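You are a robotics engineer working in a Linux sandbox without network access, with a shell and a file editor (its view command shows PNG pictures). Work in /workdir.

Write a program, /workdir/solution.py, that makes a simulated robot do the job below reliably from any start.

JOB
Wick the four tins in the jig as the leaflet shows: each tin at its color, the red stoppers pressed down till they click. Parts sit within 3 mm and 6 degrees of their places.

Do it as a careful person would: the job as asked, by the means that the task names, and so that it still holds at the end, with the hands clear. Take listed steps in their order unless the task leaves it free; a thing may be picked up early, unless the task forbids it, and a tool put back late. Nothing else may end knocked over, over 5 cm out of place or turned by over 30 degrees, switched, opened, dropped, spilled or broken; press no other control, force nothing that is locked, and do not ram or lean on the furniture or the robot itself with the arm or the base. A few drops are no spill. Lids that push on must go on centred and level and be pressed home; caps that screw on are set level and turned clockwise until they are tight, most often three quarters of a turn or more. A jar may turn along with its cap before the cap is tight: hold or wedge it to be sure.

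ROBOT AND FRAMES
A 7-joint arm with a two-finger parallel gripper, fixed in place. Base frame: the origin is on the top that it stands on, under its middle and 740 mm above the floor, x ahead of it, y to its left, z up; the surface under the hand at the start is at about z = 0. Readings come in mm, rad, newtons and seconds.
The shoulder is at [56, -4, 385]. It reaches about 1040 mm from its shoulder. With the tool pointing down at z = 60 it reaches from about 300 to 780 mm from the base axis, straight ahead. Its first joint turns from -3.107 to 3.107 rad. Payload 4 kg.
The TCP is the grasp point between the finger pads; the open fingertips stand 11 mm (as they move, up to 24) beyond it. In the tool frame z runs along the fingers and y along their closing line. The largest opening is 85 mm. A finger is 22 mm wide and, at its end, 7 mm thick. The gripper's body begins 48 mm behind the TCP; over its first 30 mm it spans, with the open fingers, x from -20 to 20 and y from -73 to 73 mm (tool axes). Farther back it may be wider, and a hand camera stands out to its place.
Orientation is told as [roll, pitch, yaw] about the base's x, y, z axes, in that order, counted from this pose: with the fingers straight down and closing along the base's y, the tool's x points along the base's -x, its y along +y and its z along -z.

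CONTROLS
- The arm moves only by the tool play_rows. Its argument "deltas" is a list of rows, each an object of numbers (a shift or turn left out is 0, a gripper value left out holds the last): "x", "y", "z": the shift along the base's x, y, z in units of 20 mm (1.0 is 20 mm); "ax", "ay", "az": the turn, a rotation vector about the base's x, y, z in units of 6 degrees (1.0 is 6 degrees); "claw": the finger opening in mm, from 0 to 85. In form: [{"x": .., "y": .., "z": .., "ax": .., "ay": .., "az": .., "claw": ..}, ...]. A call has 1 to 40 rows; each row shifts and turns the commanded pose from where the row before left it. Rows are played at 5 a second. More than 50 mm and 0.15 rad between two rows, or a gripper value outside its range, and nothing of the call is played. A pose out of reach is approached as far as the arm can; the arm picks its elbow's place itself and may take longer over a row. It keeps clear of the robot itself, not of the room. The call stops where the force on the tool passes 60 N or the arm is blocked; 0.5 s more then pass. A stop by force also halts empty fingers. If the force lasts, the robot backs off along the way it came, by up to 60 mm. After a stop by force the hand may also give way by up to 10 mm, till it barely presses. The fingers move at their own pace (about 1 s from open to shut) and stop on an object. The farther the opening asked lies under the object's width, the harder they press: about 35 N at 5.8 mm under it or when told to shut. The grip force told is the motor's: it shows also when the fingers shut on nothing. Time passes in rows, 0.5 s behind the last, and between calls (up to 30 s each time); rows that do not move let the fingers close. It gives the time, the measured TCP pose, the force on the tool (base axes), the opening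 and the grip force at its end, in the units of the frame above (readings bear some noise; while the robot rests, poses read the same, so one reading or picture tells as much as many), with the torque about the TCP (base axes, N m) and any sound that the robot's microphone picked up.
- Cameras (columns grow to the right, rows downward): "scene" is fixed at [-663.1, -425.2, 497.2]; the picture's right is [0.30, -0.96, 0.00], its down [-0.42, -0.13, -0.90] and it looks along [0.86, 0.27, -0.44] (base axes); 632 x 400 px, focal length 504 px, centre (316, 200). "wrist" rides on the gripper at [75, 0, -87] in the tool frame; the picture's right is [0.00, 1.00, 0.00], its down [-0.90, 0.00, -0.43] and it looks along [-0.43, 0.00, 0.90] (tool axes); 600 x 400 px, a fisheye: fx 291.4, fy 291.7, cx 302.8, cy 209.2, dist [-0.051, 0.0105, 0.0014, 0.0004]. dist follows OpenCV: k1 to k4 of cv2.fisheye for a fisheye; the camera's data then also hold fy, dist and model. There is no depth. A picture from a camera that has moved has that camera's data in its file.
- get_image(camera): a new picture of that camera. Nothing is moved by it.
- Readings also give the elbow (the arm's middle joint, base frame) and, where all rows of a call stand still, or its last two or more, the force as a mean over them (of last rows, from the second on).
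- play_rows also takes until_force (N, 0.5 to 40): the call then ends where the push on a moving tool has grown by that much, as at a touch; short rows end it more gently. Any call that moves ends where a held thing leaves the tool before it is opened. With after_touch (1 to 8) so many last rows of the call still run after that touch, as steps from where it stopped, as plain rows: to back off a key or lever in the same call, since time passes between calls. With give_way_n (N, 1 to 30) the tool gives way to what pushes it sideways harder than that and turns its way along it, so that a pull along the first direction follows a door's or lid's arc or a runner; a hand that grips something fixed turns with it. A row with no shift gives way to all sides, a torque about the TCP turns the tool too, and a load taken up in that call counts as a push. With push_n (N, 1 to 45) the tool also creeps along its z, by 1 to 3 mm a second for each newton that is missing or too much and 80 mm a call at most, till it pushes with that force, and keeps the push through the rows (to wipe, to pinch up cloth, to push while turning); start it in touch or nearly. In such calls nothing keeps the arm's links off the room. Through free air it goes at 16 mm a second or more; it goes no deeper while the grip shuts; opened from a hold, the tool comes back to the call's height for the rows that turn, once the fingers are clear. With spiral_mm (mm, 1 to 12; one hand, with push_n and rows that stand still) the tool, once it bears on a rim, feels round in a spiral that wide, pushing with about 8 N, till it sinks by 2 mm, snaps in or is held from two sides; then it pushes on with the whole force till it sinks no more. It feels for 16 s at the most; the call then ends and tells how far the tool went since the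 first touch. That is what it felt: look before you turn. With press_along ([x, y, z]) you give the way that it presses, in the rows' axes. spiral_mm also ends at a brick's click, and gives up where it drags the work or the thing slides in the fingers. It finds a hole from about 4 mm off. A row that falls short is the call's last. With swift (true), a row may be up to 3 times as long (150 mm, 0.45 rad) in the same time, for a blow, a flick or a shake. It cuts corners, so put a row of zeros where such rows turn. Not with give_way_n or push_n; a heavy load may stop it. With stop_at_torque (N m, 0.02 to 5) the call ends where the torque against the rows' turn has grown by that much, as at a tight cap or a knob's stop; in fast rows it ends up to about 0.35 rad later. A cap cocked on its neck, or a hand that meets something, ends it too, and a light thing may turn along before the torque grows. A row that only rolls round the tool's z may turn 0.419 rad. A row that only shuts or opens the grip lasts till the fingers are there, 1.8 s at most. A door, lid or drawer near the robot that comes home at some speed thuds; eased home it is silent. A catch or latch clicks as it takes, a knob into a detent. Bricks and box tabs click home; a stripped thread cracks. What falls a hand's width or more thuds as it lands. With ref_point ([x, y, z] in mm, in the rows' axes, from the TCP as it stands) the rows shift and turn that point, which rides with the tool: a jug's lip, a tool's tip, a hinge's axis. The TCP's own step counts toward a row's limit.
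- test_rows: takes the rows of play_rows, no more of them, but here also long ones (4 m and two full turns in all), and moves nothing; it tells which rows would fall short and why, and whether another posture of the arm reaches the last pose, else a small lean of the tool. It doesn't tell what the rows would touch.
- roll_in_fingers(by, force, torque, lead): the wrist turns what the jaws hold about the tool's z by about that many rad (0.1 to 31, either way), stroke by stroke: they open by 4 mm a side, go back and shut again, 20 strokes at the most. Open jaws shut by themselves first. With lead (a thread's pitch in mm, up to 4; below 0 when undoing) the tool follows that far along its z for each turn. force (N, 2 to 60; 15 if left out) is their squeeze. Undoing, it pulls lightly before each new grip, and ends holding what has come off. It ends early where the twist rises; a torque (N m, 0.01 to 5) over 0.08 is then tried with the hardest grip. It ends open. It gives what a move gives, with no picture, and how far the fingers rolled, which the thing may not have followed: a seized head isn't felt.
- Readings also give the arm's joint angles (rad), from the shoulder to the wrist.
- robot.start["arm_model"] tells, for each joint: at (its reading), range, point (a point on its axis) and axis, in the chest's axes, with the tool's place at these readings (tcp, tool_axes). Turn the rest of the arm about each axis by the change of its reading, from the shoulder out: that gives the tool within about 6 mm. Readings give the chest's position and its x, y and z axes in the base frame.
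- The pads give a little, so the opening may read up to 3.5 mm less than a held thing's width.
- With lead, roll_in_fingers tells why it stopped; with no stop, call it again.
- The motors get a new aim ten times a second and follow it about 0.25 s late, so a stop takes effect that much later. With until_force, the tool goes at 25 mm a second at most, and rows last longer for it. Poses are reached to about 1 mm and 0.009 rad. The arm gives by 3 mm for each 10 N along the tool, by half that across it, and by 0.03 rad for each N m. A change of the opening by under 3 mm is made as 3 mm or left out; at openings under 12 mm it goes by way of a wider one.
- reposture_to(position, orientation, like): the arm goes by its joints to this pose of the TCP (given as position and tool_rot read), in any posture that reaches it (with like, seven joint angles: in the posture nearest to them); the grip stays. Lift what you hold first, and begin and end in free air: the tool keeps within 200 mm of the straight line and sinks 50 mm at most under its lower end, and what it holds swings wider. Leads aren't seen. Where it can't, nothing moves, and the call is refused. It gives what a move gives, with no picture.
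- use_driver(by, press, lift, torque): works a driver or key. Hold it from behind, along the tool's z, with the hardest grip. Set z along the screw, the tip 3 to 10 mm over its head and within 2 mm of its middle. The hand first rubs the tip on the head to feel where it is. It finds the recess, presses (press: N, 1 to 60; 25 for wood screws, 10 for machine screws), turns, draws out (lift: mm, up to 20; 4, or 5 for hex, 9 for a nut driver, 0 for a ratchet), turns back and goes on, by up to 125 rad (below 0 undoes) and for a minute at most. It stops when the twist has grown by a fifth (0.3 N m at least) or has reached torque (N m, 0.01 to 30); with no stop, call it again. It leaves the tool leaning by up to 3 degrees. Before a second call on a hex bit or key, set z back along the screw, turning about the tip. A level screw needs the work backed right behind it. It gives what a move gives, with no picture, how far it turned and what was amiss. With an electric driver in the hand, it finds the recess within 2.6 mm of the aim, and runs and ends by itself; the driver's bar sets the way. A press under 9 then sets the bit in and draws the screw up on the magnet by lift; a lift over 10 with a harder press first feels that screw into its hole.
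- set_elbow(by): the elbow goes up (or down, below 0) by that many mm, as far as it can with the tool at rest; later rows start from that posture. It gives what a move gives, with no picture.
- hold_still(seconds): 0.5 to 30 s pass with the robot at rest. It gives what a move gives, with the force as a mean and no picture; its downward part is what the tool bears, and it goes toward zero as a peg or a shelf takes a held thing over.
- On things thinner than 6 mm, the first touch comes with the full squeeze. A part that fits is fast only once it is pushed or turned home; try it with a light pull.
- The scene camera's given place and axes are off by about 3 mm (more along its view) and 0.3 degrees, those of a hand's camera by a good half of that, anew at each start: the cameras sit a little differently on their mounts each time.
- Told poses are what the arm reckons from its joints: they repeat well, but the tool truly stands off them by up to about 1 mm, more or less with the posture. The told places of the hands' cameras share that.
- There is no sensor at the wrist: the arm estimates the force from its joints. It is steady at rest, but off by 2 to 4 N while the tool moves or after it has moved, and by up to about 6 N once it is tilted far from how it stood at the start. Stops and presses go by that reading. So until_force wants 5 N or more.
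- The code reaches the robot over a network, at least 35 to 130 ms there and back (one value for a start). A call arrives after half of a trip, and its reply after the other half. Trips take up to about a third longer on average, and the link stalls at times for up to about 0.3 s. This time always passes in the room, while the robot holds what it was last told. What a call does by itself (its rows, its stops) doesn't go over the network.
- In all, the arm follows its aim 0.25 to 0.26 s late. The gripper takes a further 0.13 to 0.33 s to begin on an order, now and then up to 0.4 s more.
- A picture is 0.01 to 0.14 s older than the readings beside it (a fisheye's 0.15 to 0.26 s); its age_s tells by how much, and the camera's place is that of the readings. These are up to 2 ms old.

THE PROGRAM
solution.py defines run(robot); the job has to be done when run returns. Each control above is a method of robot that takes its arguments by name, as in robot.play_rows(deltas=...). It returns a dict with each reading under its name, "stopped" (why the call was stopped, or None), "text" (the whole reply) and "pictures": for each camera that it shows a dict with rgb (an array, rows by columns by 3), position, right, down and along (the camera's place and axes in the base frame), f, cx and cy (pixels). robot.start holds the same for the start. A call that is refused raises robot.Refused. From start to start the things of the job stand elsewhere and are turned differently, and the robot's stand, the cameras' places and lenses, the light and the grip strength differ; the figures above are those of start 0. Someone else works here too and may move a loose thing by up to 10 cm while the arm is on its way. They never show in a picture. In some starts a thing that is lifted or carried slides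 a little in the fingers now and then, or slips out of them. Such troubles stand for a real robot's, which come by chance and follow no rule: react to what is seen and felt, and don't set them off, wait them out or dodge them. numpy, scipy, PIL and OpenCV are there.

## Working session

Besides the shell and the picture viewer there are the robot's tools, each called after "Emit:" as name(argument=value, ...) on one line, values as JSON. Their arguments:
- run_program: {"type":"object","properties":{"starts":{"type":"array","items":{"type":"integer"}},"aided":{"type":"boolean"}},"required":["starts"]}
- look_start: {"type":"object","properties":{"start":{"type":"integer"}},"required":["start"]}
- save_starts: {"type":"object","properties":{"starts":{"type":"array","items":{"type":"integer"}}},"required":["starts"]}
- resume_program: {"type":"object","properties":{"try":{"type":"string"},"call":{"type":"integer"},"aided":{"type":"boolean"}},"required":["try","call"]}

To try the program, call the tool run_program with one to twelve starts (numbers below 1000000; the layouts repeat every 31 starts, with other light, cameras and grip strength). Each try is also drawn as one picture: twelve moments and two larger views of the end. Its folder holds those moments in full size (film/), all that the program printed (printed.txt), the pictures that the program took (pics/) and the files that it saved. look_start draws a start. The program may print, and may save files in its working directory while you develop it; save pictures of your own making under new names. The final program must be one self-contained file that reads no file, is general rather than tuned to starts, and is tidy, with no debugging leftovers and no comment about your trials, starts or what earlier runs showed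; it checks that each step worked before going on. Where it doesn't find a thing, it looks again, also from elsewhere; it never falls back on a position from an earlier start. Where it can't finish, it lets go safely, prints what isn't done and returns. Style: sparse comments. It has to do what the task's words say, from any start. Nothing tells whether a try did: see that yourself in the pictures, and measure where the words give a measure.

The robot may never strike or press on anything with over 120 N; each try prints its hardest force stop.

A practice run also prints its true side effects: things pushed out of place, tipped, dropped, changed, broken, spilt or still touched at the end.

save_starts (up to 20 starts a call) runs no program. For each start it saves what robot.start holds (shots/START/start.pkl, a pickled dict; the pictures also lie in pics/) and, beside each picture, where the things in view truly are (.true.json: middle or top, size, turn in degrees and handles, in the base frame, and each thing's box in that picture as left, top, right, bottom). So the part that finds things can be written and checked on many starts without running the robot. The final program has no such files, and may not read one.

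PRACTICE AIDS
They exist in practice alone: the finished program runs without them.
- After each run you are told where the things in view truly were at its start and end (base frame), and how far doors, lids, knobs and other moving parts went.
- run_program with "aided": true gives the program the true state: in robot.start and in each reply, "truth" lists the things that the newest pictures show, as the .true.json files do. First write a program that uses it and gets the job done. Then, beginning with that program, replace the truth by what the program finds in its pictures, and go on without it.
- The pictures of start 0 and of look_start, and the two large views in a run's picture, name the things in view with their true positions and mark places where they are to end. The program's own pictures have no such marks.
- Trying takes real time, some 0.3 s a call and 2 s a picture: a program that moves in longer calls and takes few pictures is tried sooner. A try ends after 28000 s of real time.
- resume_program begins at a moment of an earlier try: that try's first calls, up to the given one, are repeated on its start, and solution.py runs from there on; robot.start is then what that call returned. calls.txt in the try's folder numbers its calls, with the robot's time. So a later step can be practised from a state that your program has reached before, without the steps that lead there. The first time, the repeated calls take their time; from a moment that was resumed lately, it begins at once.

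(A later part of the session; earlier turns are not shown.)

```bash
cd /workdir && cat src/a_head.py src/b_view.py src/c_jig.py
```

```text
"""Wick four candle tins: tins into the jig, then wicks, bars and stoppers."""
import itertools
from collections import Counter
from contextlib import contextmanager, suppress
from dataclasses import dataclass, field, replace
from functools import cache, cached_property

import cv2
import numpy as np
from scipy import ndimage
from scipy.optimize import least_squares, linear_sum_assignment, minimize
from scipy.spatial import cKDTree
from scipy.spatial.transform import Rotation

# Lengths are in mm and angles in degrees.
AHEAD, LEFT, UP = np.eye(3)
JIG_TOP, JIG_SIZE, JIG_SHIFT = 20.0, (370.0, 100.0), 8.0
POCKET_X, POCKET_R, POCKET_FLOOR = (-135.0, -45.0, 45.0, 135.0), 30.05, 8.0
LABEL_Y, LABEL_SIZE = 45.3, (60.0, 18.0)
SIZE = {"tin": (58.4, 58.4, 42.0), "wick": (20.0, 20.0, 74.0), "bar": (80.0, 16.0, 12.0),
        "stopper": (16.0, 16.0, 13.0), "rest": (200.0, 44.0, 7.0), "leaflet": (420.0, 300.0, 0.0)}
BAR_FEET, BAR_SPAN = 5.0, 64.0
SEAT_Z = {"tin": 8.0, "wick": 12.0, "bar": 45.0, "stopper": 57.0}
TIN_COLOURS = ("blue", "yellow", "pink", "teal")
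# Hue, its spread and the least saturation.
TINTS = {"blue": (228, 28, 0.15), "yellow": (52, 20, 0.35), "pink": (335, 30, 0.18), "teal": (174, 28, 0.15),
         "red": (2, 14, 0.42), "wood": (38, 27, 0.1)}
LEAFLET_LEAN = 60.0
# Heights at which a fallen part may lie: table, wick rest, jig and tins.
FLOORS = (0.0, 7.0, 20.0, 47.0)
GUESS_REACH = {"tin": 20.0, "wick": 2.5, "bar": 6.25, "stopper": 5.0, "rest": 6.25}
# Match scores that show a thing anywhere, and where it is expected.
SURE, LIKELY = 0.42, 0.32
WRIST_TO_TCP = 309.5
TRAVEL_Z, CARRY_Z = 165.0, 120.0


class Trouble(Exception):
    """A step did not go as planned."""


def unit(v):
    return v / (np.linalg.norm(v, axis=-1, keepdims=True) + 1e-12)


def wrap(angle, period=360.0):
    return (angle + period / 2) % period - period / 2


def bearing(v):
    return np.degrees(np.arctan2(v[1], v[0]))


def apart(a, b):
    return float(np.hypot(a[0] - b[0], a[1] - b[1]))


def at_height(p, z):
    return np.array([p[0], p[1], z], float)


def turn(axis, angle):
    return cv2.Rodrigues(np.asarray(axis, float) * np.radians(angle))[0]


def circle(n):
    a = np.arange(n) * 2 * np.pi / n
    return np.c_[np.cos(a), np.sin(a), np.zeros(n)]


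def rectangle(size, step, inset=0.0):
    """Points along a level rectangle's sides, and their outward normals."""
    points, normals = [], []
    for k, sign in itertools.product((0, 1), (-1, 1)):
        half = size[1 - k] / 2 - inset
        side = np.zeros((max(3, int(2 * half / step) + 1), 3))
        side[:, k] = sign * size[k] / 2
        side[:, 1 - k] = np.linspace(-half, half, len(side))
        points.append(side)
        normals.append(np.tile(sign * np.eye(3)[k], (len(side), 1)))
    return np.vstack(points), np.vstack(normals)


@dataclass(eq=False)
class Thing:
    """A rigid thing; its origin is the middle of its underside."""
    kind: str
    foot: np.ndarray
    axes: np.ndarray = field(default_factory=lambda: np.eye(3))
    colour: str = ""
    score: float = 0.0
    doubtful: bool = False

    def world(self, local):
        return np.asarray(local, float) @ self.axes.T + self.foot

    def local(self, world):
        return (np.asarray(world, float) - self.foot) @ self.axes

    def posed(self, axes):
        """The same thing turned about its middle."""
        return replace(self, foot=self.middle - axes[:, 2] * SIZE[self.kind][2] / 2, axes=axes)

    @property
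    def surface(self):
        return self.world(skin(self.kind))

    @property
    def lowest(self):
        return self.surface[:, 2].min()

    @property
    def middle(self):
        return self.world(UP * SIZE[self.kind][2] / 2)

    @property
    def yaw(self):
        return bearing(self.axes[:, 0])

    @property
    def lean(self):
        return np.degrees(np.arccos(np.clip(self.axes[2, 2], -1, 1)))


class View:
    """A picture of the wrist camera, with the mount's error taken out."""

    def __init__(self, picture, gap, mount):
        self.rgb = picture["rgb"].astype(np.float32)
        self.focal = np.array([picture["f"], picture["fy"]])
        self.centre = np.array([picture["cx"], picture["cy"]])
        self.lens = np.r_[np.asarray(picture["dist"], float)[::-1], 1.0]
        self.told_eye = np.array(picture["position"], float)
        told = np.array([picture["right"], picture["down"], picture["along"]], float)
        self.told_axes = Rotation.from_matrix(told).as_matrix()
        self.remount(mount)
        self.clear = self._unhidden(gap)

    def remount(self, mount):
        self.eye = self.told_eye + mount[:3] @ self.told_axes
        self.axes = Rotation.from_rotvec(-mount[3:] / 1000).as_matrix() @ self.told_axes

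    def _image_of(self, q):
        r = np.hypot(q[..., 0], q[..., 1]) + 1e-9
        angle = np.arctan2(r, q[..., 2])
        scale = angle * np.polyval(self.lens, angle ** 2) / r
        return q[..., :2] * scale[..., None] * self.focal + self.centre

    def pixel(self, points):
        return self._image_of((np.asarray(points, float) - self.eye) @ self.axes.T)

    def point(self, pixels, z):
        """Where the rays through these pixels come down to height z."""
        m = (np.asarray(pixels, float) - self.centre) / self.focal
        angle = seen = np.linalg.norm(m, axis=-1, keepdims=True) + 1e-9
        for _ in range(6):
            angle = seen / np.polyval(self.lens, angle ** 2)
        ray = np.concatenate([m * np.sin(angle) / seen, np.cos(angle)], -1) @ self.axes
        return self.eye + ray * (z - self.eye[2]) / np.minimum(ray[..., 2:], -1e-3)

    @staticmethod
    def sample(image, pixels):
        grid = pixels.reshape(len(pixels), -1, 2).astype(np.float32)
        values = np.concatenate([cv2.remap(image, grid[k:k + 30000], None, cv2.INTER_LINEAR)
                                 for k in range(0, len(grid), 30000)])
        return values.reshape(pixels.shape[:-1] + image.shape[2:])

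    def sees(self, points):
        return self.sample(self.clear, self.pixel(np.atleast_2d(points))) > 0.99

    def _unhidden(self, gap):
        mask = np.zeros(self.rgb.shape[:2], np.uint8)
        cv2.circle(mask, tuple(int(c) for c in self.centre), int(1.02 * self.focal[0]), 1, -1)
        grid = np.array(list(itertools.product((-1, 0, 1), repeat=3)))
        for middle, half in finger_boxes(gap):
            corners = self._image_of((middle + grid * half - CAMERA_AT) @ CAMERA_AXES.T)
            cv2.fillConvexPoly(mask, cv2.convexHull(corners.round().astype(np.int32)), 0)
        return cv2.erode(mask, np.ones((7, 7)), borderValue=0).astype(np.float32)

    @cached_property
    def balanced(self):
        """The colours, balanced so that the table is grey."""
        soft = cv2.GaussianBlur(self.rgb, (0, 0), 0.6)
        top, low = soft.max(2), soft.min(2)
        pale = (self.clear > 0) & (top < 245) & (low > 30) & (low > 0.6 * top)
        cast = np.ones(3)
        if pale.sum() > 2000:
            cast = np.median(soft[pale] / soft[pale].mean(1, keepdims=True), axis=0)
        even, burnt = soft / cast, np.clip((soft - 235) / 15, 0, 1)
        return (even + burnt * (even.max(2, keepdims=True) - even)).astype(np.float32)

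    def tinted(self, colour):
        middle, spread, least_sat = TINTS[colour]
        hue, sat, value = cv2.split(cv2.cvtColor(self.balanced, cv2.COLOR_RGB2HSV))
        return ((abs(wrap(hue - middle)) < spread) & (sat > least_sat) & (sat * value > 9)) * self.clear

    def _tones(self):
        """Brightness, yellowness and redness on a scale that shade hardly changes."""
        mix = np.array([[0.33, 0.34, 0.33], [0.6, 0.6, -1.2], [0.8, -0.8, 0.0]], np.float32)
        return cv2.transform(100 * np.log(cv2.GaussianBlur(self.rgb, (0, 0), 0.7) + 25), mix)

    def _levelled(self, field, noise):
        size = np.linalg.norm(field, axis=2, keepdims=True)
        field = field / (size + noise * np.median(size[self.clear > 0]) + 0.3)
        return cv2.GaussianBlur(field, (0, 0), 0.8) * self.clear[..., None]

    def _steps(self):
        dx, dy = (cv2.Scharr(self._tones(), -1, k, 1 - k, scale=1 / 32) for k in (1, 0))
        field = np.dstack([(dy * dy - dx * dx).sum(2), -2 * (dx * dy).sum(2)])
        return field / np.sqrt(np.linalg.norm(field, axis=2, keepdims=True) + 1e-6)

    @cached_property
    def borders(self):
        """The direction of colour steps, as vectors at twice their angle."""
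        return self._levelled(self._steps(), 3)

    @cached_property
    def blurred_borders(self):
        return cv2.GaussianBlur(self.borders, (0, 0), 2.2)

    @cached_property
    def crisp_borders(self):
        field = self._steps()
        size = np.linalg.norm(field, axis=2)
        peak = cv2.dilate(size, cv2.getStructuringElement(cv2.MORPH_ELLIPSE, (7, 7)))
        return field * (self.clear / (peak + 3 * np.median(size[self.clear > 0]) + 0.3))[..., None]

    def _lines(self, contrast):
        def shifted(image, by):
            return cv2.warpAffine(image, np.c_[np.eye(2), by], image.shape[1::-1], borderMode=cv2.BORDER_REPLICATE)

        tones, field = self._tones(), np.zeros(self.clear.shape + (2,), np.float32)
        for (x, y, _), twice in zip(circle(16), circle(8)):
            line = sum(shifted(tones, (k * x, k * y)) for k in (-3, -1.5, 0, 1.5, 3)) / 5
            strength = 0
            for width in (2.2, 4.2):
                a, b = (line - shifted(line, (-k * y, k * x)) for k in (-width, width))
                strength = np.maximum(strength, contrast(a, b))
            field += strength[..., None] * twice[:2].astype(np.float32)
        return field

    @cached_property
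    def streaks(self):
        """The direction of thin lines, as vectors at twice their angle."""
        return self._levelled(self._lines(lambda a, b: np.linalg.norm(a + b, axis=2) - np.linalg.norm(a - b, axis=2)), 6)

    @cached_property
    def pale_streaks(self):
        return self._levelled(self._lines(lambda a, b: 0.1 * np.minimum(a, b)[..., 0]), 6)

    def edges(self, points, normals, along, reach, polarity=None):
        """The strongest colour step near each point of an outline.

        Gives the pixels, the outline's normals in the picture, and which are usable."""
        start = self.pixel(points)
        tangent = unit(self.pixel(points + 0.1 * along) - start)
        normal = tangent[:, ::-1] * [1, -1]
        normal *= np.sign(((self.pixel(points + 0.1 * normals) - start) * normal).sum(1))[:, None]
        offsets = np.arange(-reach - 0.75, reach + 0.76, 0.25)
        line = start[:, None] + normal[:, None] * offsets[:, None]
        profile = sum(self.sample(self.rgb, line + k * tangent[:, None]) for k in (-1, 0, 1)) / 3
        step = profile[:, 6:] - profile[:, :-6]
        size = np.linalg.norm(step, axis=2) if polarity is None else step @ np.asarray(polarity)
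        size = ndimage.gaussian_filter1d(size, 1.5, axis=1, mode="nearest")
        best = size.argmax(1)
        good = (best > 0) & (best < size.shape[1] - 1) & (size.max(1) > 7)
        good &= self.sample(self.clear, line).min(1) > 0.5
        return start + normal * offsets[3:-3][best, None], normal, good


def blobs(mask, least_area):
    """The pixels (column, row) of each connected patch."""
    count, labels, stats, _ = cv2.connectedComponentsWithStats(mask.astype(np.uint8))
    for k in range(1, count):
        x, y, w, h, area = stats[k]
        if area >= least_area:
            yield np.argwhere(labels[y:y + h, x:x + w] == k)[:, ::-1] + [x, y]


def bounding_box(points):
    """Middle, length, width and bearing of the least rectangle round level points."""
    (x, y), (a, b), angle = cv2.minAreaRect(points[:, :2].astype(np.float32))
    return np.array([x, y, 0.0]), max(a, b), min(a, b), angle if a >= b else angle + 90


def misfit(view, points, found):
    pixels, normals, good = found
    return ((view.pixel(points[good]) - pixels[good]) * normals[good]).sum(1)


def robust_fit(residuals, start):
    return least_squares(residuals, start, loss="cauchy", f_scale=0.6, max_nfev=25).x


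def jig_outlines():
    """Points, normals and colour polarity of the labels, pocket rims and top edge."""
    label, label_normals = rectangle(LABEL_SIZE, 4, inset=3)
    edge, edge_normals = rectangle(JIG_SIZE, 8, inset=5)
    ring = circle(36)
    return [(np.vstack([label + [x, LABEL_Y, JIG_TOP] for x in POCKET_X]),
             np.tile(label_normals, (4, 1)), None),
            (np.vstack([ring * POCKET_R + [x, 0, JIG_TOP] for x in POCKET_X]),
             np.tile(ring, (4, 1)), (0.6, 0.6, 0.6)),
            (edge + [0, JIG_SHIFT, JIG_TOP], edge_normals, (-1.2, 0.0, 0.8))]


JIG_OUTLINES = jig_outlines()
JIG_POINTS = np.vstack([outline[0] for outline in JIG_OUTLINES])


def jig_at(x, y, yaw):
    return Thing("jig", np.array([x, y, 0.0]), turn(UP, yaw))


def jig_edges(view, jig, reach):
    found = [view.edges(jig.world(points), normals @ jig.axes.T,
                        np.cross(UP, normals) @ jig.axes.T, reach, polarity)
             for points, normals, polarity in JIG_OUTLINES]
    return [np.concatenate(part) for part in zip(*found)]


def colour_costs(views, patches):
    """How far the hue at these points (one set for each view) is from each tin colour."""
    colours = [view.sample(view.balanced, view.pixel(points))[view.sees(points)]
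               for view, points in zip(views, patches) if len(points)]
    if sum(map(len, colours)) < 10:
        return np.full(len(TIN_COLOURS), 180.0)
    hue = cv2.cvtColor(np.median(np.vstack(colours), axis=0)[None, None], cv2.COLOR_RGB2HSV)[0, 0, 0]
    return abs(wrap(hue - np.array([TINTS[name][0] for name in TIN_COLOURS])))


def label_costs(views, jig):
    border = rectangle((LABEL_SIZE[0] - 5, LABEL_SIZE[1] - 4), 2)[0]
    return np.array([colour_costs(views, [jig.world(border + [x, LABEL_Y, JIG_TOP])] * len(views)) for x in POCKET_X])


def find_jig(view):
    """Try each label-shaped patch as each of the labels; all four pockets have to show."""
    pocket = abs(JIG_POINTS[:, :1] - POCKET_X).argmin(1)
    best, best_score = None, 0.4
    for name in ("blue", "teal"):
        mask = cv2.morphologyEx(view.tinted(name), cv2.MORPH_CLOSE, np.ones((5, 5)))
        for pixels in blobs(mask, 80):
            middle, length, width, angle = bounding_box(view.point(pixels, JIG_TOP))
            if not (50 < length < 70 and 11 < width < 26):
                continue
            for yaw, x in itertools.product((angle, angle + 180), POCKET_X):
                pose = np.r_[(middle - turn(UP, yaw) @ [x, LABEL_Y, 0])[:2], yaw]
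                if view.sees(jig_at(*pose).world(JIG_POINTS)).mean() < 0.8:
                    continue
                for reach in (9, 6, 4, 2.5):
                    found = jig_edges(view, jig_at(*pose), reach)
                    pose = robust_fit(lambda p: misfit(view, jig_at(*p).world(JIG_POINTS), found), pose)
                close = abs(misfit(view, jig_at(*pose).world(JIG_POINTS), found)) < 1
                score = (np.bincount(pocket[found[2]][close], minlength=4) / np.bincount(pocket)).min()
                if score > best_score:
                    best, best_score = replace(jig_at(*pose), score=score), score
    return best


def calibrate(views, jig):
    """Fit the jig's place and the camera's mount to views from several sides."""
    def residuals(x):
        points = jig_at(*x[6:]).world(JIG_POINTS)
        for view in views:
            view.remount(x[:6])
        return np.concatenate([misfit(v, points, f) for v, f in zip(views, found)] + [x[:6] * 0.1])

    x = np.r_[np.zeros(6), jig.foot[:2], jig.yaw]
    for reach in (7, 4, 2.5, 1.5):
        found = [jig_edges(view, jig_at(*x[6:]), reach) for view in views]
        x = robust_fit(residuals, x)
        error = np.median(abs(residuals(x)))
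    return jig_at(*x[6:]), x[:6], error
```

```bash
cd /workdir && cat src/d_match.py src/e_scan.py
```

```text
# Radius and heights of the round parts' lower and upper edges; radius of a hole on top and below.
EDGES = {"tin": (29.2, 1.5, 41.5), "stopper": (7.7, 0.6, 12.4)}
HOLES = {"bar": (2.3, 5.0), "stopper": (1.7, 4.5)}


def segment(start, end, count):
    points = np.linspace(start, end, count + 2)[1:-1]
    return points, np.tile(unit(np.subtract(end, start)), (count, 1))


def ring(radius, z, count, eye=None):
    """A level circle; given an eye, only the part that faces it."""
    out = circle(count)
    if eye is not None:
        out = out[out @ eye > radius]
    return out * radius + UP * z, np.cross(UP, out)


def prism_edges(profile, width, eye):
    """The edges that show of a clockwise profile in x and z, drawn out along y."""
    corners = np.insert(np.array(profile, float), 1, 0, axis=1)
    runs = np.roll(corners, -1, axis=0) - corners
    faces, half = (np.cross(runs, LEFT) * (eye - corners)).sum(1) > 0, LEFT * width / 2
    for k, (corner, run) in enumerate(zip(corners, runs)):
        lines = [(corner + side * half, run) for side in (-1, 1) if faces[k] or side * eye[1] > width / 2]
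        hollow = np.cross(runs[k - 1], run)[1] < 0
        if faces[[k - 1, k]].sum() > hollow:
            lines.append((corner - half, 2 * half))
        for start, line in lines:
            broadside = 1 - (unit(line) @ unit(eye)) ** 2
            yield segment(start, start + line, int(2.4 * np.linalg.norm(line) ** 0.5 * broadside))


def outline(thing, eye):
    """Points and directions, in the thing's frame, of the edges that show from the eye."""
    length, width, height = SIZE[thing.kind]
    eye = thing.local(eye)
    top, bottom = eye[2] > height, eye[2] < 0
    parts = []
    if thing.kind in HOLES and abs(unit(eye)[2]) > 0.35:
        parts.append(ring(HOLES[thing.kind][bottom.item()], height if top else BAR_FEET * (thing.kind == "bar"), 18))
    if thing.kind == "wick":
        parts.append(ring(length / 2, 1.7, 24))
    elif thing.kind in EDGES:
        radius, low, high = EDGES[thing.kind]
        parts += [ring(radius, high, 48, None if top else eye), ring(radius, low, 48, None if bottom else eye)]
        if apart(eye, UP) > 2 * radius:
            spread = np.degrees(np.arccos(radius / apart(eye, UP)))
            count = int(8 * height / radius * apart(unit(eye), UP)) + 1
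            sides = [turn(UP, bearing(eye) + k * spread)[:, 0] * radius for k in (-1, 1)]
            parts += [segment(side, side + UP * height, count) for side in sides]
    else:
        end = [(length / 2, height), (length / 2, 0)] + [(BAR_SPAN / 2, 0), (BAR_SPAN / 2, BAR_FEET)] * (thing.kind == "bar")
        parts += prism_edges(end + [(-x, z) for x, z in end[::-1]], width, eye)
    return [np.vstack(part) for part in zip(*parts)]


def evidence(view, field, points, along):
    """How well the picture's lines follow these lines, and how much of them is in sight."""
    if points.size > 100000 and along.ndim < 3:
        return np.hstack([evidence(view, field, half, along) for half in np.array_split(points, 2)])
    pixels = view.pixel(points)
    x, y = unit(view.pixel(points + 0.2 * along) - pixels).transpose(2, 0, 1)
    seen = view.sample(field, pixels)
    return (seen[..., 0] * (x * x - y * y) + seen[..., 1] * 2 * x * y).mean(1), view.sample(view.clear, pixels).mean(1)


class Match:
    """Scores poses near a thing's own by its edges in some views, from 0 (none) to about 0.7."""

    def __init__(self, thing, views, borders="borders", stride=1, rod_only=False):
        self.parts = [(view, getattr(view, borders), *(part[::stride] for part in outline(thing, view.eye)))
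                      for view in views if not rod_only]
        self.blanks = []
        if thing.kind == "wick":
            rod = segment(UP * 18, UP * 56, 12) if rod_only else segment(UP * 6, UP * SIZE["wick"][2], 24)
            self.parts += [(view, view.pale_streaks if thing.lean > 45 else view.streaks, *rod) for view in views]
            if thing.lean > 45 and not rod_only:
                self.blanks = [(view, view.pale_streaks, *segment(UP * z, UP * (z + 8), 4))
                               for view in views for z in (-9, 75)]

    def __call__(self, feet, axes):
        def summed(parts):
            return np.sum([evidence(view, field, np.reshape(feet, (-1, 1, 3)) + points @ axes.T, along @ axes.T)
                           for view, field, points, along in parts], axis=0)

        total, sight = summed(self.parts)
        return (total - (0.4 * summed(self.blanks)[0] if self.blanks else 0)) / (sight + 0.2)


def search(thing, views, reach, yaws=(0,), step=1.25):
    """The best match among level shifts and turns."""
    steps = np.arange(-reach, reach + 0.1, step)
    feet = thing.foot + np.array([[x, y, 0] for x in steps for y in steps])
    match = Match(thing, views)
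    scores = np.array([match(feet, turn(UP, yaw) @ thing.axes) for yaw in yaws])
    k, best = np.unravel_index(scores.argmax(), scores.shape)
    return replace(thing, foot=feet[best], axes=turn(UP, yaws[k]) @ thing.axes, score=scores.max())


def refine(thing, views, shifts, spins=(), **options):
    """Climb to the best match, by shifts along and turns about the given directions."""
    def placed(x):
        spin = x[len(shifts):] @ np.reshape(spins, (-1, 3))
        axes = turn(spin, 1.5) @ thing.axes
        return thing.middle + x[:len(shifts)] @ shifts - axes[:, 2] * SIZE[thing.kind][2] / 2, axes

    match, count = Match(thing, views, **options), len(shifts) + len(spins)
    fit = minimize(lambda x: 2e-4 * x @ x - match(*placed(x))[0], np.zeros(count), method="Nelder-Mead",
                   options={"initial_simplex": np.eye(count + 1, count, -1), "xatol": 0.05, "fatol": 1e-3})
    foot, axes = placed(fit.x)
    return replace(thing, foot=foot, axes=axes, score=match(foot, axes)[0])


def best_first(things):
    return sorted(things, key=lambda thing: -thing.score)


def nearest_views(views, thing):
    seeing = [view for view in views if view.sees(thing.middle)[0]] or views
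    return sorted(seeing, key=lambda view: np.linalg.norm(view.eye - thing.middle))[:5]


def locate(guess, views, reach):
    """The best match near a guess, for a thing that rests as the guess does."""
    views = nearest_views(views, guess)
    lying = 8 < guess.lean < 172
    if guess.kind == "wick":
        return refine(search(guess, views, reach), views, np.eye(3), guess.axes.T[:2 * lying])
    if lying or guess.kind not in EDGES:
        return refine(search(guess, views, reach, range(-6, 7, 2)), views, [AHEAD, LEFT], [UP])
    return refine(search(guess, views, reach), views, [AHEAD, LEFT])


def postures(thing):
    """Families of ways in which a thing may have come to rest."""
    if thing.kind == "bar":
        return [[turn(UP, thing.yaw + yaw) @ turn(LEFT, pitch) @ turn(AHEAD, roll)
                 for yaw in (-6, 0, 6) for pitch in range(-40, 41, 10)] for roll in range(0, 360, 45)]
    return [[turn(UP, bearing(way)) @ turn(LEFT, lean) for way in circle(int(23 * np.sin(np.radians(lean))) + 1)]
            for lean in (*range(0, 91, 15), 180)]


def tint_lead(tin, views):
    """How much more of a tin's colour shows at its bottom than at its mouth."""
    lead = 0.0
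    for view in views:
        facing = unit(view.eye - tin.middle) @ tin.axes[:, 2]
        end = tin.world(np.vstack([ring(radius, SIZE["tin"][2] * (facing > 0), 16)[0] for radius in (8, 18)]))
        tinted = view.sample(view.tinted(tin.colour), view.pixel(end))
        lead -= facing * ((tinted - 0.5) * view.sees(end)).mean()
    return lead / len(views)


def fit_freely(thing, views):
    """Refine the whole pose; a thing is likelier to lie flat than to lean."""
    spins = {"bar": thing.axes.T, "tin": thing.axes.T[:2], "stopper": 3 * thing.axes.T[:2]}[thing.kind]
    thing = refine(thing, views, np.eye(3), spins, borders="crisp_borders")
    side = unit(thing.axes[2] * [thing.kind != "bar", 1, 0])
    up = max((thing.axes @ way for way in (UP, -UP, side)), key=lambda way: way[2])
    if up[2] < 0.992:
        return replace(thing, score=thing.score - 0.04)
    flat = thing.posed(cv2.Rodrigues(np.cross(up, UP))[0] @ thing.axes)
    return replace(flat, foot=flat.foot - UP * flat.lowest * (flat.lowest < 3))


def settle(guess, views, reach):
    """The best match near a guess, however the thing rests."""
    if guess.kind == "wick":
        return locate(guess, views, reach)
    views, fits = nearest_views(views, guess), []
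    steps = np.arange(-reach, reach + 0.1, 2.5)
    along = steps * (2.5 if guess.kind == "bar" else 1)
    shifts = np.array(list(itertools.product(along, steps, FLOORS))) @ turn(UP, guess.yaw).T
    for family in postures(guess):
        rough = []
        for thing in map(guess.posed, family):
            feet = thing.foot - UP * thing.lowest + shifts
            scores = Match(thing, views, borders="blurred_borders", stride=3)(feet, thing.axes)
            rough.append(replace(thing, foot=feet[scores.argmax()], score=scores.max()))
        fits += [fit_freely(thing, views) for thing in best_first(rough)[:2]]
    best = best_first(fits)[0]
    best = max(best, fit_freely(best.posed(best.axes @ turn(AHEAD, 180)), views),
               key=lambda thing: tint_lead(thing, views) if thing.kind == "tin" else thing.score)
    return replace(best, score=Match(best, views)(best.foot + np.outer((-1, 0, 1), UP), best.axes).max())


def inspect(seat, views):
    """The part at a seat; it counts as level and fully down unless it plainly is not."""
    level = locate(seat, views, 7.5)
    free = refine(level, nearest_views(views, seat), np.eye(3), level.axes.T[:2])
    if free.lean > (7.5 if seat.kind in EDGES else 4.5) or abs(free.middle[2] - seat.middle[2]) > 4:
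        return free
    return replace(level, foot=at_height(level.foot, seat.foot[2]))


def sits_well(thing, seat):
    askew = thing.kind == "bar" and abs(wrap(thing.yaw - seat.yaw, 180)) > 4
    return np.linalg.norm(thing.foot - seat.foot) < 2.5 and thing.lean < 4.5 and not askew


def clash(thing, other):
    """Whether the thing would take up room that the other one fills."""
    if other.kind in ("tin", "wick") and other.kind != thing.kind:
        return False
    core = other.local(thing.world(np.linspace(0.1, 0.9, 9)[:, None] * UP * SIZE[thing.kind][2]))
    points = skin(other.kind)
    if other.kind in ("jig", "rest"):
        sunken = core[core[:, 2] < points[:, 2].max() - 5, :2]
        return (cKDTree(points[:, :2]).query(sunken)[0] < 3).any()
    return ((core > points.min(0)) & (core < points.max(0))).all(1).any()


class Scan:
    """Finds things on a grid of places round the jig, from several views at once."""
    STEP = 2.0

    def __init__(self, views, jig, known, seats=()):
        self.views, self.jig, self.known, self.seats = views, jig, list(known), seats
        xs, ys = np.meshgrid(np.arange(-450, 451, self.STEP), np.arange(-380, 341, self.STEP))
        self.grid = jig.world(np.dstack([xs, ys, 0 * xs]))

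    def share(self, images, z):
        """The mean of one image for each view, at each place of the grid lifted to height z."""
        total = sight = 0
        for view, image in zip(self.views, images):
            pixels = view.pixel(self.grid + UP * z)
            total, sight = total + view.sample(image, pixels), sight + view.sample(view.clear, pixels)
        return total / (sight + 0.5)

    def tinted(self, colour, z):
        return self.share([view.tinted(colour) for view in self.views], z)

    def peaks(self, response, spacing, count, least):
        response = response + 1e-9 * np.arange(response.size).reshape(response.shape)
        tops = (response == ndimage.maximum_filter(response, int(spacing / self.STEP))) & (response > least)
        return [tuple(cell) for cell in np.argwhere(tops)[np.argsort(-response[tops])[:count]]]

    def round_guesses(self, kind, colour, floor):
        length, tint = SIZE[kind][0], self.tinted(colour or "red", floor + 7)
        inner, outer = (cv2.GaussianBlur(tint, (0, 0), k * length / self.STEP) for k in (0.25, 0.6))
        return [Thing(kind, self.grid[cell] + UP * floor, colour=colour)
                for cell in self.peaks(inner - outer, length, 14, 0.04)]

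    def board_guesses(self, kind, floor):
        length, width, height = SIZE[kind]
        wood = self.tinted("wood", floor + height)
        for thing in self.known:
            points = skin(thing.kind)
            if thing.kind in ("jig", "rest") and points[:, 2].max() > floor:
                local = thing.local(self.grid)[..., :2]
                wood[((local > points.min(0)[:2] - 2) & (local < points.max(0)[:2] + 2)).all(2)] = 0.3
        steps = np.arange(-length / 2 - 12, length / 2 + 13, self.STEP)
        yaws, responses = range(0, 180, 6), []
        for yaw in yaws:
            beyond = (abs(np.dstack(np.meshgrid(steps, steps)) @ turn(UP, yaw)[:2, :2]) - [length / 2, width / 2]).max(2)
            inside, border = beyond < 0, abs(beyond - 6) < 3
            responses.append(cv2.filter2D(wood, -1, inside / inside.sum() - border / border.sum()))
        best = np.argmax(responses, 0)
        return [Thing(kind, self.grid[cell] + UP * floor, turn(UP, self.jig.yaw + yaws[best[cell]]))
                for cell in self.peaks(np.max(responses, 0), 1.5 * width, 14, 0.15)]

    def wick_guesses(self):
        rod, along = segment(UP * 14, UP * 78, 7)
        response = np.zeros(self.grid.shape[:2])
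        sight = response + 1
        for view in self.views:
            near = np.linalg.norm(self.grid - view.eye, axis=2) < 450
            found, seen = evidence(view, view.streaks, self.grid[near][:, None] + rod, along)
            response[near] += found
            sight[near] += seen
        return [Thing("wick", self.grid[cell]) for cell in self.peaks(response / sight, 20, 16, 0.2)]

    def rod_scores(self, points, along, pale):
        found, seen = np.sum([evidence(view, view.pale_streaks if pale else view.streaks, points, along)
                              for view in self.views], axis=0)
        return found / (seen + 1)

    def fallen_wicks(self, pale):
        """Follow thin lines through space, and try the disc all along the best of them.

        A wick that lies low catches the light; a steep one may be paler or darker than its ground."""
        ways = np.vstack([circle(int(60 * np.sin(a))) * np.sin(a) + UP * np.cos(a)
                          for a in np.radians(np.arange(49, 90, 8) if pale else np.arange(14, 45, 7))])[:, None]
        strength = [np.linalg.norm(view.pale_streaks if pale else view.streaks, axis=2) for view in self.views]
        leaflet = next(thing for thing in self.known if thing.kind == "leaflet")
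        on_table, rods, guesses = cKDTree(leaflet.surface[:, :2]).query(self.grid[..., :2], distance_upper_bound=6)[0] > 6, [], []
        for z in range(5, 60, 5):
            for cell in self.peaks(self.share(strength, z) * on_table, 20, 30, 0.2):
                point = self.grid[cell] + UP * z
                scores = self.rod_scores(point + ways * np.linspace(-16, 16, 7)[:, None], ways, pale)
                way = ways[scores.argmax(), 0]
                axes = turn(UP, bearing(way)) @ turn(LEFT, np.degrees(np.arccos(way[2])))
                rods.append(Thing("wick", point - way * SIZE["wick"][2] / 2, axes, score=scores.max()))
        for rod in best_first(rods):
            if all(np.linalg.norm(guess.middle - rod.middle) > 14 for guess in guesses):
                guesses.append(rod)
        return [self.slide_disc(rod.posed(rod.axes @ turn(AHEAD, flip))) for rod in guesses[:24] for flip in (0, 180)]

    def slide_disc(self, rod):
        views, across = nearest_views(self.views, rod), rod.axes.T[:2]
        rod = refine(rod, views, across, 2 * across, rod_only=True)
        feet = rod.world(np.outer(np.arange(-33, 34, 1.5), UP))
        scores = Match(rod, views)(feet, rod.axes)
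        return refine(replace(rod, foot=feet[scores.argmax()]), views, np.eye(3), across)

    def guesses(self, kind, colour, floor):
        if kind in EDGES:
            return self.round_guesses(kind, colour, floor)[:4 if colour else None]
        return self.board_guesses(kind, floor)[:3 if kind == "rest" else None]

    def standing(self, kind, colour):
        guesses = self.wick_guesses() if kind == "wick" else self.guesses(kind, colour, 0)
        return ([locate(guess, self.views, GUESS_REACH[kind]) for guess in guesses if self.is_free(guess)]
                + [inspect(seat, self.views) for seat in self.seats if (seat.kind, seat.colour) == (kind, colour)])

    def fallen(self, kind, colour):
        if kind == "wick":
            return self.fallen_wicks(pale=True) + self.fallen_wicks(pale=False)
        taken = cKDTree(np.vstack([thing.surface[:, :2] for thing in self.known if thing.kind in (kind, "leaflet")]))
        guesses = []
        for floor in FLOORS:
            guesses += [guess for guess in self.guesses(kind, colour, floor) if taken.query(guess.foot[:2])[0] > 9
                        and all(apart(guess.foot, other.foot) > 7 for other in guesses)][:3]
        return [settle(guess, self.views, max(10, GUESS_REACH[kind])) for guess in guesses]

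    def colour_of(self, tin):
        walls = [tin.world(ring(EDGES["tin"][0], 27, 48, 0.6 * tin.local(view.eye))[0]) for view in self.views]
        return TIN_COLOURS[colour_costs(self.views, walls).argmin()]

    def is_free(self, thing):
        return not any(clash(thing, other) for other in self.known)

    def is_real(self, thing):
        if thing.kind != "wick":
            return thing.score > SURE
        if thing.lean < 8:
            return thing.score > LIKELY
        others = cKDTree(np.vstack([other.surface for other in self.known]))
        low = thing.surface[thing.surface[:, 2].argmin()]
        rests = low[2] > -4 and (low[2] < 4 or others.query(low)[0] < 25)
        beyond = thing.world(np.linspace((-20, 82), (-8, 94), 5).T[..., None] * UP)
        runs_on = self.rod_scores(beyond, thing.axes[:, 2], thing.lean > 45).max()
        thing.dbg = (round(runs_on, 2), round(np.median(others.query(thing.surface)[0]), 1), rests) #DBG
        return thing.score > SURE and rests and runs_on < 0.25

    def find(self, kind, count, colour="", fallen=False):
        found = []
        for thing in best_first((self.fallen if fallen else self.standing)(kind, colour)):
            if (len(found) < count and self.is_real(thing) and self.is_free(thing)
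                    and (kind != "tin" or self.colour_of(thing) == colour)):
                found.append(thing)
                self.known.append(thing)
            elif self.is_free(thing): self.bad = getattr(self, 'bad', []) + [thing] #DBG
        return found

    def leaflet(self):
        return refine(search(leaflet_at(self.jig, 0), self.views, 110, step=2.5), self.views, [AHEAD, LEFT], [UP])


def leaflet_at(jig, x):
    axes = jig.axes @ turn(AHEAD, -LEAFLET_LEAN)
    return Thing("leaflet", jig.world([x, -200, 5]) - axes[:, 1] * SIZE["leaflet"][1] / 2, axes)
```

```bash
cd /workdir && cat src/f_hand.py src/g_arm.py src/h_plan.py
```

```text
CAMERA_AT = np.array([74.7, 0.0, -87.5])
CAMERA_AXES = np.array([[0.0, 1.0, 0.0], [-0.9026, 0.0, -0.4305], [-0.4305, 0.0, 0.9026]])


def tip_depth(gap):
    """How far the fingertips stand beyond the TCP at this opening."""
    return np.sqrt(57.15 ** 2 - (gap / 2 - 6.0) ** 2) - 33.0


def box(xs, ys, zs):
    spans = np.array([xs, ys, zs], float)
    return spans.mean(1), abs(spans[:, 1] - spans[:, 0]) / 2


def finger_boxes(gap):
    """Middles and half sizes, in the tool frame, of the fingers and their links."""
    g, tip = gap / 2, tip_depth(gap)
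    boxes = [box((-20, 20), (-38, 38), (-80, -48))]
    for s in (-1, 1):
        boxes += [box((-11, 11), (s * g, s * (g + 7.5)), (tip - 38, tip)),
                  box((-8, 8), (s * (g + 6), s * (g + 15)), (tip - 38, tip - 9)),
                  box((-19, 19), (s * (g + 2), s * (g + 22)), (tip - 58, tip - 38)),
                  box((-14, 14), (s * (g + 15), s * (g + 34)), (tip - 58, tip - 37)),
                  box((-19, 19), (s * g * 0.45, s * (g * 0.3 + 62)), (-80, tip - 56))]
    return boxes


@cache
def hand_boxes(gap):
    return finger_boxes(gap) + [box((-40, 40), (-65, 65), (-110, -70)),
                                box((-47, 47), (-47, 47), (-330, -110)),
                                box((35, 108), (-24, 24), (-135, -76)),
                                box((-68, -35), (-26, 26), (-140, -70)),
                                box((35, 78), (-48, 48), (-185, -145))]


@dataclass(eq=False)
class Pose:
    tcp: np.ndarray
    axes: np.ndarray

    @classmethod
    def of(cls, tcp, yaw, tilt):
        """With a positive tilt the wrist leans to the camera's side."""
        return cls(tcp, turn(UP, yaw) @ turn(LEFT, -tilt) * [-1, 1, -1])

    @property
    def yaw(self):
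        return bearing(self.axes[:, 1]) - 90

    @property
    def tilt(self):
        return np.degrees(np.arctan2(-self.axes[2, 0], -self.axes[2, 2]))

    @property
    def wrist(self):
        return self.tcp - WRIST_TO_TCP * self.axes[:, 2]

    def moved(self, shift):
        return Pose(self.tcp + shift, self.axes)

    def turned(self, angle):
        return Pose(self.tcp, turn(UP, angle) @ self.axes)

    def at_height(self, z):
        return Pose(at_height(self.tcp, z), self.axes)

    def in_hand(self, thing):
        return replace(thing, foot=(thing.foot - self.tcp) @ self.axes, axes=self.axes.T @ thing.axes)

    def in_room(self, held):
        return replace(held, foot=self.tcp + self.axes @ held.foot, axes=self.axes @ held.axes)


class Arm:
    UPPER, LOWER, NEAREST, FARTHEST = 420.8, 314.4, 252.0, 718.0
    # Farther round, the upper arm would meet the pole on the stand.
    LEFTMOST = 97.0

    def __init__(self, robot):
        self.robot = robot
        model, chest = robot.start["arm_model"], np.array(robot.start["chest position"])
        self.shoulder = at_height(chest + model["point"][0], chest[2])
        self.mount = np.zeros(6)
        self.sounds, self.missed = [], []
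        self._read(robot.start)
        self.aim = self.pose

    def _read(self, reply):
        axes = Rotation.from_euler("xyz", reply["tool_rot"]).as_matrix() * [-1, 1, -1]
        self.pose = Pose(np.array(reply["position"], float), axes)
        self.gap = reply["finger_gap"]
        self.push = reply["contact_force"][2]
        self.last_joint = np.degrees(reply["joint angles"][-1])
        if reply.get("heard"):
            self.sounds.append(str(reply["heard"]))

    def joints(self, pose):
        """The joint angles that keep the elbow over the line from shoulder to wrist."""
        out = pose.wrist - self.shoulder
        cosine = (out @ out - self.UPPER ** 2 - self.LOWER ** 2) / (2 * self.UPPER * self.LOWER)
        elbow = np.arccos(np.clip(cosine, -1, 1))
        base = np.arctan2(out[1], out[0])
        shoulder = (np.arctan2(np.hypot(out[0], out[1]), out[2])
                    - np.arctan2(self.LOWER * np.sin(elbow), self.UPPER + self.LOWER * np.cos(elbow)))
        hand = Rotation.from_euler("ZY", [base, shoulder + elbow]).as_matrix().T @ pose.axes
        roll = wrap(np.arctan2(hand[1, 2], hand[0, 2]), np.pi)
        bend = np.arctan2(hand[0, 2] * np.cos(roll) + hand[1, 2] * np.sin(roll), hand[2, 2])
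        spin = np.arctan2(hand[1, 0] - hand[0, 1], hand[0, 0] + hand[1, 1]) - roll
        return np.degrees([base, shoulder, 0, elbow, -roll, bend, wrap(np.pi - spin, 2 * np.pi)])

    def pose_at(self, joints):
        base, shoulder, _, elbow, roll, bend, spin = joints
        upper = turn(UP, base) @ turn(LEFT, shoulder)
        lower = upper @ turn(LEFT, elbow)
        axes = lower @ turn(UP, -roll) @ turn(LEFT, bend) @ turn(UP, 180 - spin)
        return Pose(self.shoulder + (self.UPPER * upper + self.LOWER * lower + WRIST_TO_TCP * axes)[:, 2], axes)

    def reaches(self, *poses):
        """Whether the arm can go through these poses without unwinding its wrist."""
        if any(apart(p.wrist, self.shoulder) < self.NEAREST
               or np.linalg.norm(p.wrist - self.shoulder) > self.FARTHEST for p in poses):
            return False
        if any(apart(p.tcp, q.tcp) < 15 and np.linalg.norm(p.axes - q.axes) < 0.17 for p in poses for q in self.missed):
            return False
        joints = np.array([self.joints(p) for p in poses])
        return bool(joints[:, 0].max() < self.LEFTMOST and (abs(joints[:, 4:]) < (85, 110, 160)).all()
                    and np.ptp(joints[:, 4:], axis=0).max() < 50)

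    def within_reach(self, pose):
        out = pose.wrist - self.shoulder
        radius = np.hypot(out[0], out[1])
        allowed = np.clip(radius, self.NEAREST + 1, np.sqrt(self.FARTHEST ** 2 - out[2] ** 2) - 1)
        return pose.moved(at_height(out, 0) * (allowed / radius - 1))

    def nearest_reachable(self, pose):
        for change in sorted(range(-180, 180, 10), key=abs):
            turned = self.within_reach(pose.turned(change))
            if self.reaches(turned):
                return turned
        raise Trouble("the arm cannot get there")

    def follow(self, pose, step=30.0, **options):
        """Go straight to the pose; gives the reason if the arm stopped on the way."""
        start, shift = self.aim.tcp, pose.tcp - self.aim.tcp
        spin = Rotation.from_matrix(pose.axes @ self.aim.axes.T).as_rotvec(degrees=True)
        count = min(40, int(max(np.linalg.norm(shift) / step, np.linalg.norm(spin) / 8)) + 1)
        row = dict(zip(("x", "y", "z", "ax", "ay", "az"), (np.r_[shift / 20, spin / 6] / count).tolist()))
        reply = self.robot.play_rows(deltas=[row] * count, **options)
        self._read(reply)
        stop = reply["stopped"] or ("out of reach" if "out of reach" in reply["text"] else None)
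        if stop and "row's line" in stop:
            self.aim = Pose(start + unit(shift) * ((self.pose.tcp - start) @ unit(shift)), pose.axes)
        else:
            self.aim = self.pose if stop else pose
        return stop

    def move(self, pose, **options):
        stop = self.follow(pose, **options)
        if stop:
            self.missed.append(pose)
            raise Trouble(f"the arm stopped ({stop})")

    def rise(self, z):
        """Go straight up; where the robot's own body is in the way, go round it."""
        if self.aim.tcp[2] < z - 1:
            stop = self.follow(self.within_reach(self.aim.at_height(z)))
            if stop == "out of reach":
                self.follow(self.aim.moved(20 * unit(at_height(self.aim.tcp - self.shoulder, 0))))
                stop = self.follow(self.within_reach(self.aim.at_height(z)))
            if stop:
                raise Trouble(f"the arm stopped ({stop})")

    def swing(self, pose):
        try:
            reply = self.robot.reposture_to(
                position=pose.tcp.tolist(), like=np.radians(self.joints(pose)).tolist(),
                orientation=Rotation.from_matrix(pose.axes * [-1, 1, -1]).as_euler("xyz").tolist())
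        except self.robot.Refused as refusal:
            self.missed.append(pose)
            raise Trouble(f"the arm cannot get there ({refusal})") from None
        self._read(reply)
        self.aim = pose
        if reply["stopped"] or np.linalg.norm(self.pose.tcp - pose.tcp) > 5:
            self.aim = self.pose
            raise Trouble(f"the arm stopped ({reply['stopped']})")

    def press(self, most_force):
        """Push down harder and harder till a click is heard, then ease off."""
        start, heard = self.aim, len(self.sounds)
        # A loaded arm springs outward, so the push slants inward.
        way = -UP - at_height(start.tcp - self.shoulder, 0) / 1200
        for depth in np.arange(3.0, 36.0, 2.5):
            stop = self.follow(start.moved(way * depth), step=1.5)
            sunk = start.tcp[2] - self.pose.tcp[2]
            if stop or len(self.sounds) > heard or self.push > most_force or sunk > 5:
                break
        self.follow(start, step=3)

    def set_claw(self, opening):
        if abs(opening - self.gap) > 1:
            self._read(self.robot.play_rows(deltas=[{"claw": float(opening)}]))

    def look(self):
        self._read(self.robot.hold_still(seconds=0.5))
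        return View(self.robot.get_image(camera="wrist")["pictures"]["wrist"], self.gap, self.mount)


# How far behind the fingertips a thing is gripped, its width there, and the squeeze.
GRIPS = {"tin": (10.0, 58.1, 3.1), "wick": (9.0, 2.4, 2.4), "bar": (5.0, 16.0, 5.0), "stopper": (4.5, 16.0, 16.0)}
ROOMY, TIGHT = 8.0, 1.2


@dataclass(eq=False)
class Grip:
    pose: Pose
    held: Thing
    width: float
    opening: float
    cost: float
    exact: bool


def sheet(xs, ys, z, step):
    spans = [np.linspace(a, b, int((b - a) / step) + 2) for a, b in (xs, ys)]
    return np.array([[x, y, z] for x, y in itertools.product(*spans)])


def tube(radius, heights, count):
    return np.vstack([circle(count) * radius + UP * z for z in heights])


@cache
def skin(kind):
    """Points over the parts of a thing that the hand could meet."""
    if kind == "stand":
        edge = rectangle((208, 348), 8)[0] + [16, 46, 0]
        return np.vstack([sheet((-88, 120), (-128, 220), 100, 12), *(edge + UP * z for z in range(10, 101, 15)),
                          tube(62, range(100, 450, 12), 32) + [60, 0, 0],
                          tube(37, range(100, 450, 12), 16) + [-57, 175, 0]])
    if kind == "jig":
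        half = np.array(JIG_SIZE) / 2
        top = sheet((-half[0], half[0]), (JIG_SHIFT - half[1], JIG_SHIFT + half[1]), JIG_TOP, 4)
        solid = np.hypot(top[:, :1] - POCKET_X, top[:, 1:2]).min(1) > POCKET_R
        tab = sheet((half[0], half[0] + 22), (-12, 12), 6, 4)
        walls = rectangle(JIG_SIZE, 5)[0] + [0, JIG_SHIFT, 0]
        return np.vstack([top[solid], tab, tab * [-1, 1, 1], walls + 7 * UP, walls + 14 * UP])
    length, width, height = SIZE[kind]
    if kind == "wick":
        return np.vstack([tube(length / 2, [1], 16), tube(1.5, np.linspace(0, height, 20), 4)])
    if kind in ("tin", "stopper"):
        return tube(length / 2, np.linspace(0, height, int(height / 5) + 1), int(length))
    face = sheet((-length / 2, length / 2), (-width / 2, width / 2), 0, 3 + width / 80)
    if kind == "leaflet":
        sides, down = face[abs(face[:, 0]) > length / 2 - 1], turn(AHEAD, LEAFLET_LEAN) @ -UP
        return np.vstack([face, *(sides + down * depth for depth in range(12, 260, 12))])
    return np.vstack([face, face + UP * height])


def clearance(pose, width, opening, obstacles, held=None, enough=ROOMY):
    """The least room round the hand while its fingers go between two openings."""
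    tip = tip_depth(width)
    boxes = [box((-11, 11), (-opening / 2 - 7.5, opening / 2 + 7.5), (tip - 38, tip)), *hand_boxes(opening)]
    if held:
        points = held.surface
        boxes.append(box(*zip(points.min(0), points.max(0))))
    middles, halves = map(np.array, zip(*boxes))
    body = middles[:, 2] < -48
    halves = halves + 2.0 * body[:, None]
    lowest = pose.tcp[2] + middles @ pose.axes[2] - halves @ abs(pose.axes[2])
    local = pose.axes.T @ (obstacles - pose.tcp).T
    for k, (low, high) in enumerate(zip((middles - halves).min(0), (middles + halves).max(0))):
        local = local[:, (local[k] > low - enough) & (local[k] < high + enough)]
    outside = np.maximum.reduce([abs(local[k] - middles[:, k, None]) - halves[:, k, None] for k in range(3)])
    return min(outside.min(initial=enough), lowest[body].min())


def cramp(room):
    return ROOMY - room + 2 * max(0.0, 3 - room)


def holds_on(thing):
    """Where level jaws can close on a thing: point, heading, skew, offset, width there, and cost."""
    width, axis = GRIPS[thing.kind][1], thing.axes[:, 2]
    if thing.kind == "bar":
        sides = ((80.0, 0.15, (0, -6, 6), (0, -4, 4), 3),
                 (width, 0.72, (0, -15, 15, -28, 28), (0, -12, 12, -22, 22, -30, 30), 0),
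                 (SIZE["bar"][2] - BAR_FEET, 0.72, (0, -20, 20), (-16, 16), 3))
        for (across, slope, skews, offsets, cost), line in zip(sides, thing.axes.T):
            for side, skew, offset in itertools.product((-90, 90), skews, offsets):
                if abs(line[2]) < slope:
                    yield thing.middle + 2.5 * axis, bearing(line) + side, skew, offset, across, cost
        return
    if thing.kind == "wick":
        heights = (27.0, 10.0, -4.0, -14.0) if thing.lean > 8 else (27.0,)
    else:
        heights = (axis[2] * (12.0 if thing.kind == "tin" else 1.5),)
    if abs(axis[2]) > 0.99:
        ways = itertools.product(np.arange(0, 360, 7.5), [0])
    else:
        ways = itertools.product((bearing(axis), bearing(-axis)), (0, -15, 15))
    for (yaw, skew), height, offset in itertools.product(ways, heights, (0, -4, 4, -6.5, 6.5)):
        yield thing.middle + height * axis, yaw, skew, offset, width, 0.05 * (heights[0] - height)


def grips_on(thing, obstacles):
    """Ways to take a thing, best first; only an exact one is good enough to seat it."""
    depth, options = GRIPS[thing.kind][0], []
    for point, yaw, skew, offset, width, cost in holds_on(thing):
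        run = turn(UP, yaw)[:, 0]
        if thing.kind == "bar" and width < 70:
            run = thing.axes[:, 0]
        high = thing.kind == "wick" and thing.local(point)[2] > 60 and thing.lean < 75
        exact = (thing.lean < 8 or high) and abs(skew) <= 15 and abs(offset) <= 22
        point = point + offset * run
        under = (abs(obstacles - point)[:, :2].max(1) < 9) & (obstacles[:, 2] < point[2])
        room = point[2] - max(obstacles[under, 2].max(initial=0), thing.lowest)
        cost += 0.3 * abs(skew) + np.sqrt(abs(offset)) + 3 * max(0.0, 7.5 - room)
        plays = (20,) if width < 5 else (13,) if width > 70 else (13, 7)
        options += [(cost + 0.12 * abs(tilt) + 2 * (play < 10), tilt, play, point, yaw, skew, width, room, exact)
                    for tilt, play in itertools.product(range(-52, 53, 4), plays)]
    for cost, tilt, play, point, yaw, skew, width, room, exact in sorted(options, key=lambda option: option[0]):
        corner = depth * np.cos(np.radians(tilt)) + 11 * abs(np.sin(np.radians(tilt)))
        middle = point + UP * max(0.0, corner - max(room - 2.2, min(room, 4.0)))
        pose, square = (Pose.of(middle, heading, tilt) for heading in (yaw + skew, yaw))
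        pose, square = (p.moved(p.axes[:, 2] * (depth - tip_depth(width))) for p in (pose, square))
        yield Grip(pose, square.in_hand(thing), width, min(85.0, width + play + 0.45 * abs(skew)), cost, exact)


def tilt_to_raise(way):
    """The tool's tilt at which this direction of the tool frame points up."""
    return np.degrees(np.arctan2(-way[0], -way[2]))


def resting_tilts(held):
    """Tilts at which the held thing can be left on the table, and their costs: best upright, else on its side."""
    top = held.axes[:, 2]
    side = held.axes[:, 1] if held.kind == "bar" else np.cross(LEFT, top)
    for way, cost in ((top, 0), (side, 30), (-side, 30), (-top, 60)):
        tilt = tilt_to_raise(way)
        for short in (0, 5) if held.kind == "wick" else (0, 10, 20):
            if abs(way[1]) < 0.72 and (not short or abs(tilt) > 30):
                yield tilt - np.sign(tilt) * short, cost + 0.4 * short


def pose_to_set(held, seat, yaw, tilt=None):
    """The tool pose that rests the held thing on a seat, upright unless a tilt is given."""
    pose = Pose.of(seat.foot, yaw, tilt_to_raise(held.axes[:, 2]) if tilt is None else tilt)
    if seat.kind == "bar":
        pose = pose.turned(wrap(seat.yaw - pose.in_room(held).yaw, 180))
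    thing = pose.in_room(held)
    return pose.moved(seat.foot - (at_height(thing.middle, thing.lowest) if seat.kind == "spot" else thing.foot))


def carry_height(pose, held):
    """The TCP height at which the held thing passes over everything on the table."""
    lowest = pose.in_room(held).lowest
    return max(TRAVEL_Z, pose.tcp[2] - lowest + CARRY_Z)


def release_opening(width):
    return min(85.0, width + 12)


def plan_setting(arm, held, width, seat, obstacles, last_joint):
    """The best pose to set a held thing down, and its cost."""
    best = None, np.inf
    tilts = resting_tilts(held) if seat.kind == "spot" else [(tilt_to_raise(held.axes[:, 2]), 0)]
    for (tilt, cost), yaw in itertools.product(tilts, range(0, 360, 180 if seat.kind == "bar" else 15)):
        cost += 0.002 * tilt ** 2
        if abs(tilt) > 60 or cost >= best[1]:
            continue
        pose = pose_to_set(held, seat, seat.yaw + yaw, tilt)
        if arm.reaches(pose, pose.at_height(carry_height(pose, held))):
            room, thing = clearance(pose, width, release_opening(width), obstacles), pose.in_room(held)
            cost += cramp(room) + 0.004 * abs(arm.joints(pose)[6] - last_joint)
            if 45 < thing.lean < 135:
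                onward = Pose.of(thing.middle + 20 * UP, bearing(thing.axes[:, 2]), -44)
                cost += 10 * (not arm.reaches(onward, onward.moved(150 * UP)) or clearance(onward, width, 85, obstacles) < 5)
            if room > TIGHT and cost < best[1]:
                best = pose, cost
    return best


def plan_grip(arm, thing, seat, obstacles, seat_obstacles):
    """The best grip that both takes the thing and can set it on the seat."""
    best, least, settings = None, np.inf, {}
    for grip in grips_on(thing, obstacles):
        pose, held = grip.pose, grip.held
        key = grip.width, round(pose.tilt), round(held.axes[0, 2], 1), round(held.foot[0] / 10)
        if grip.cost >= least:
            break
        if (grip.cost + settings.get(key, 0) >= least or not (grip.exact or seat.kind == "spot")
                or not arm.reaches(pose, pose.at_height(carry_height(pose, held)))):
            continue
        room = clearance(pose, grip.width, grip.opening, obstacles)
        if room < TIGHT:
            continue
        if key not in settings:
            settings[key] = plan_setting(arm, held, grip.width, seat, seat_obstacles, 0)[1]
        cost = grip.cost + cramp(room) + settings[key] + 0.004 * abs(arm.joints(pose)[6])
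        if cost < least:
            best, least = replace(grip, cost=cost), cost
    return best
```

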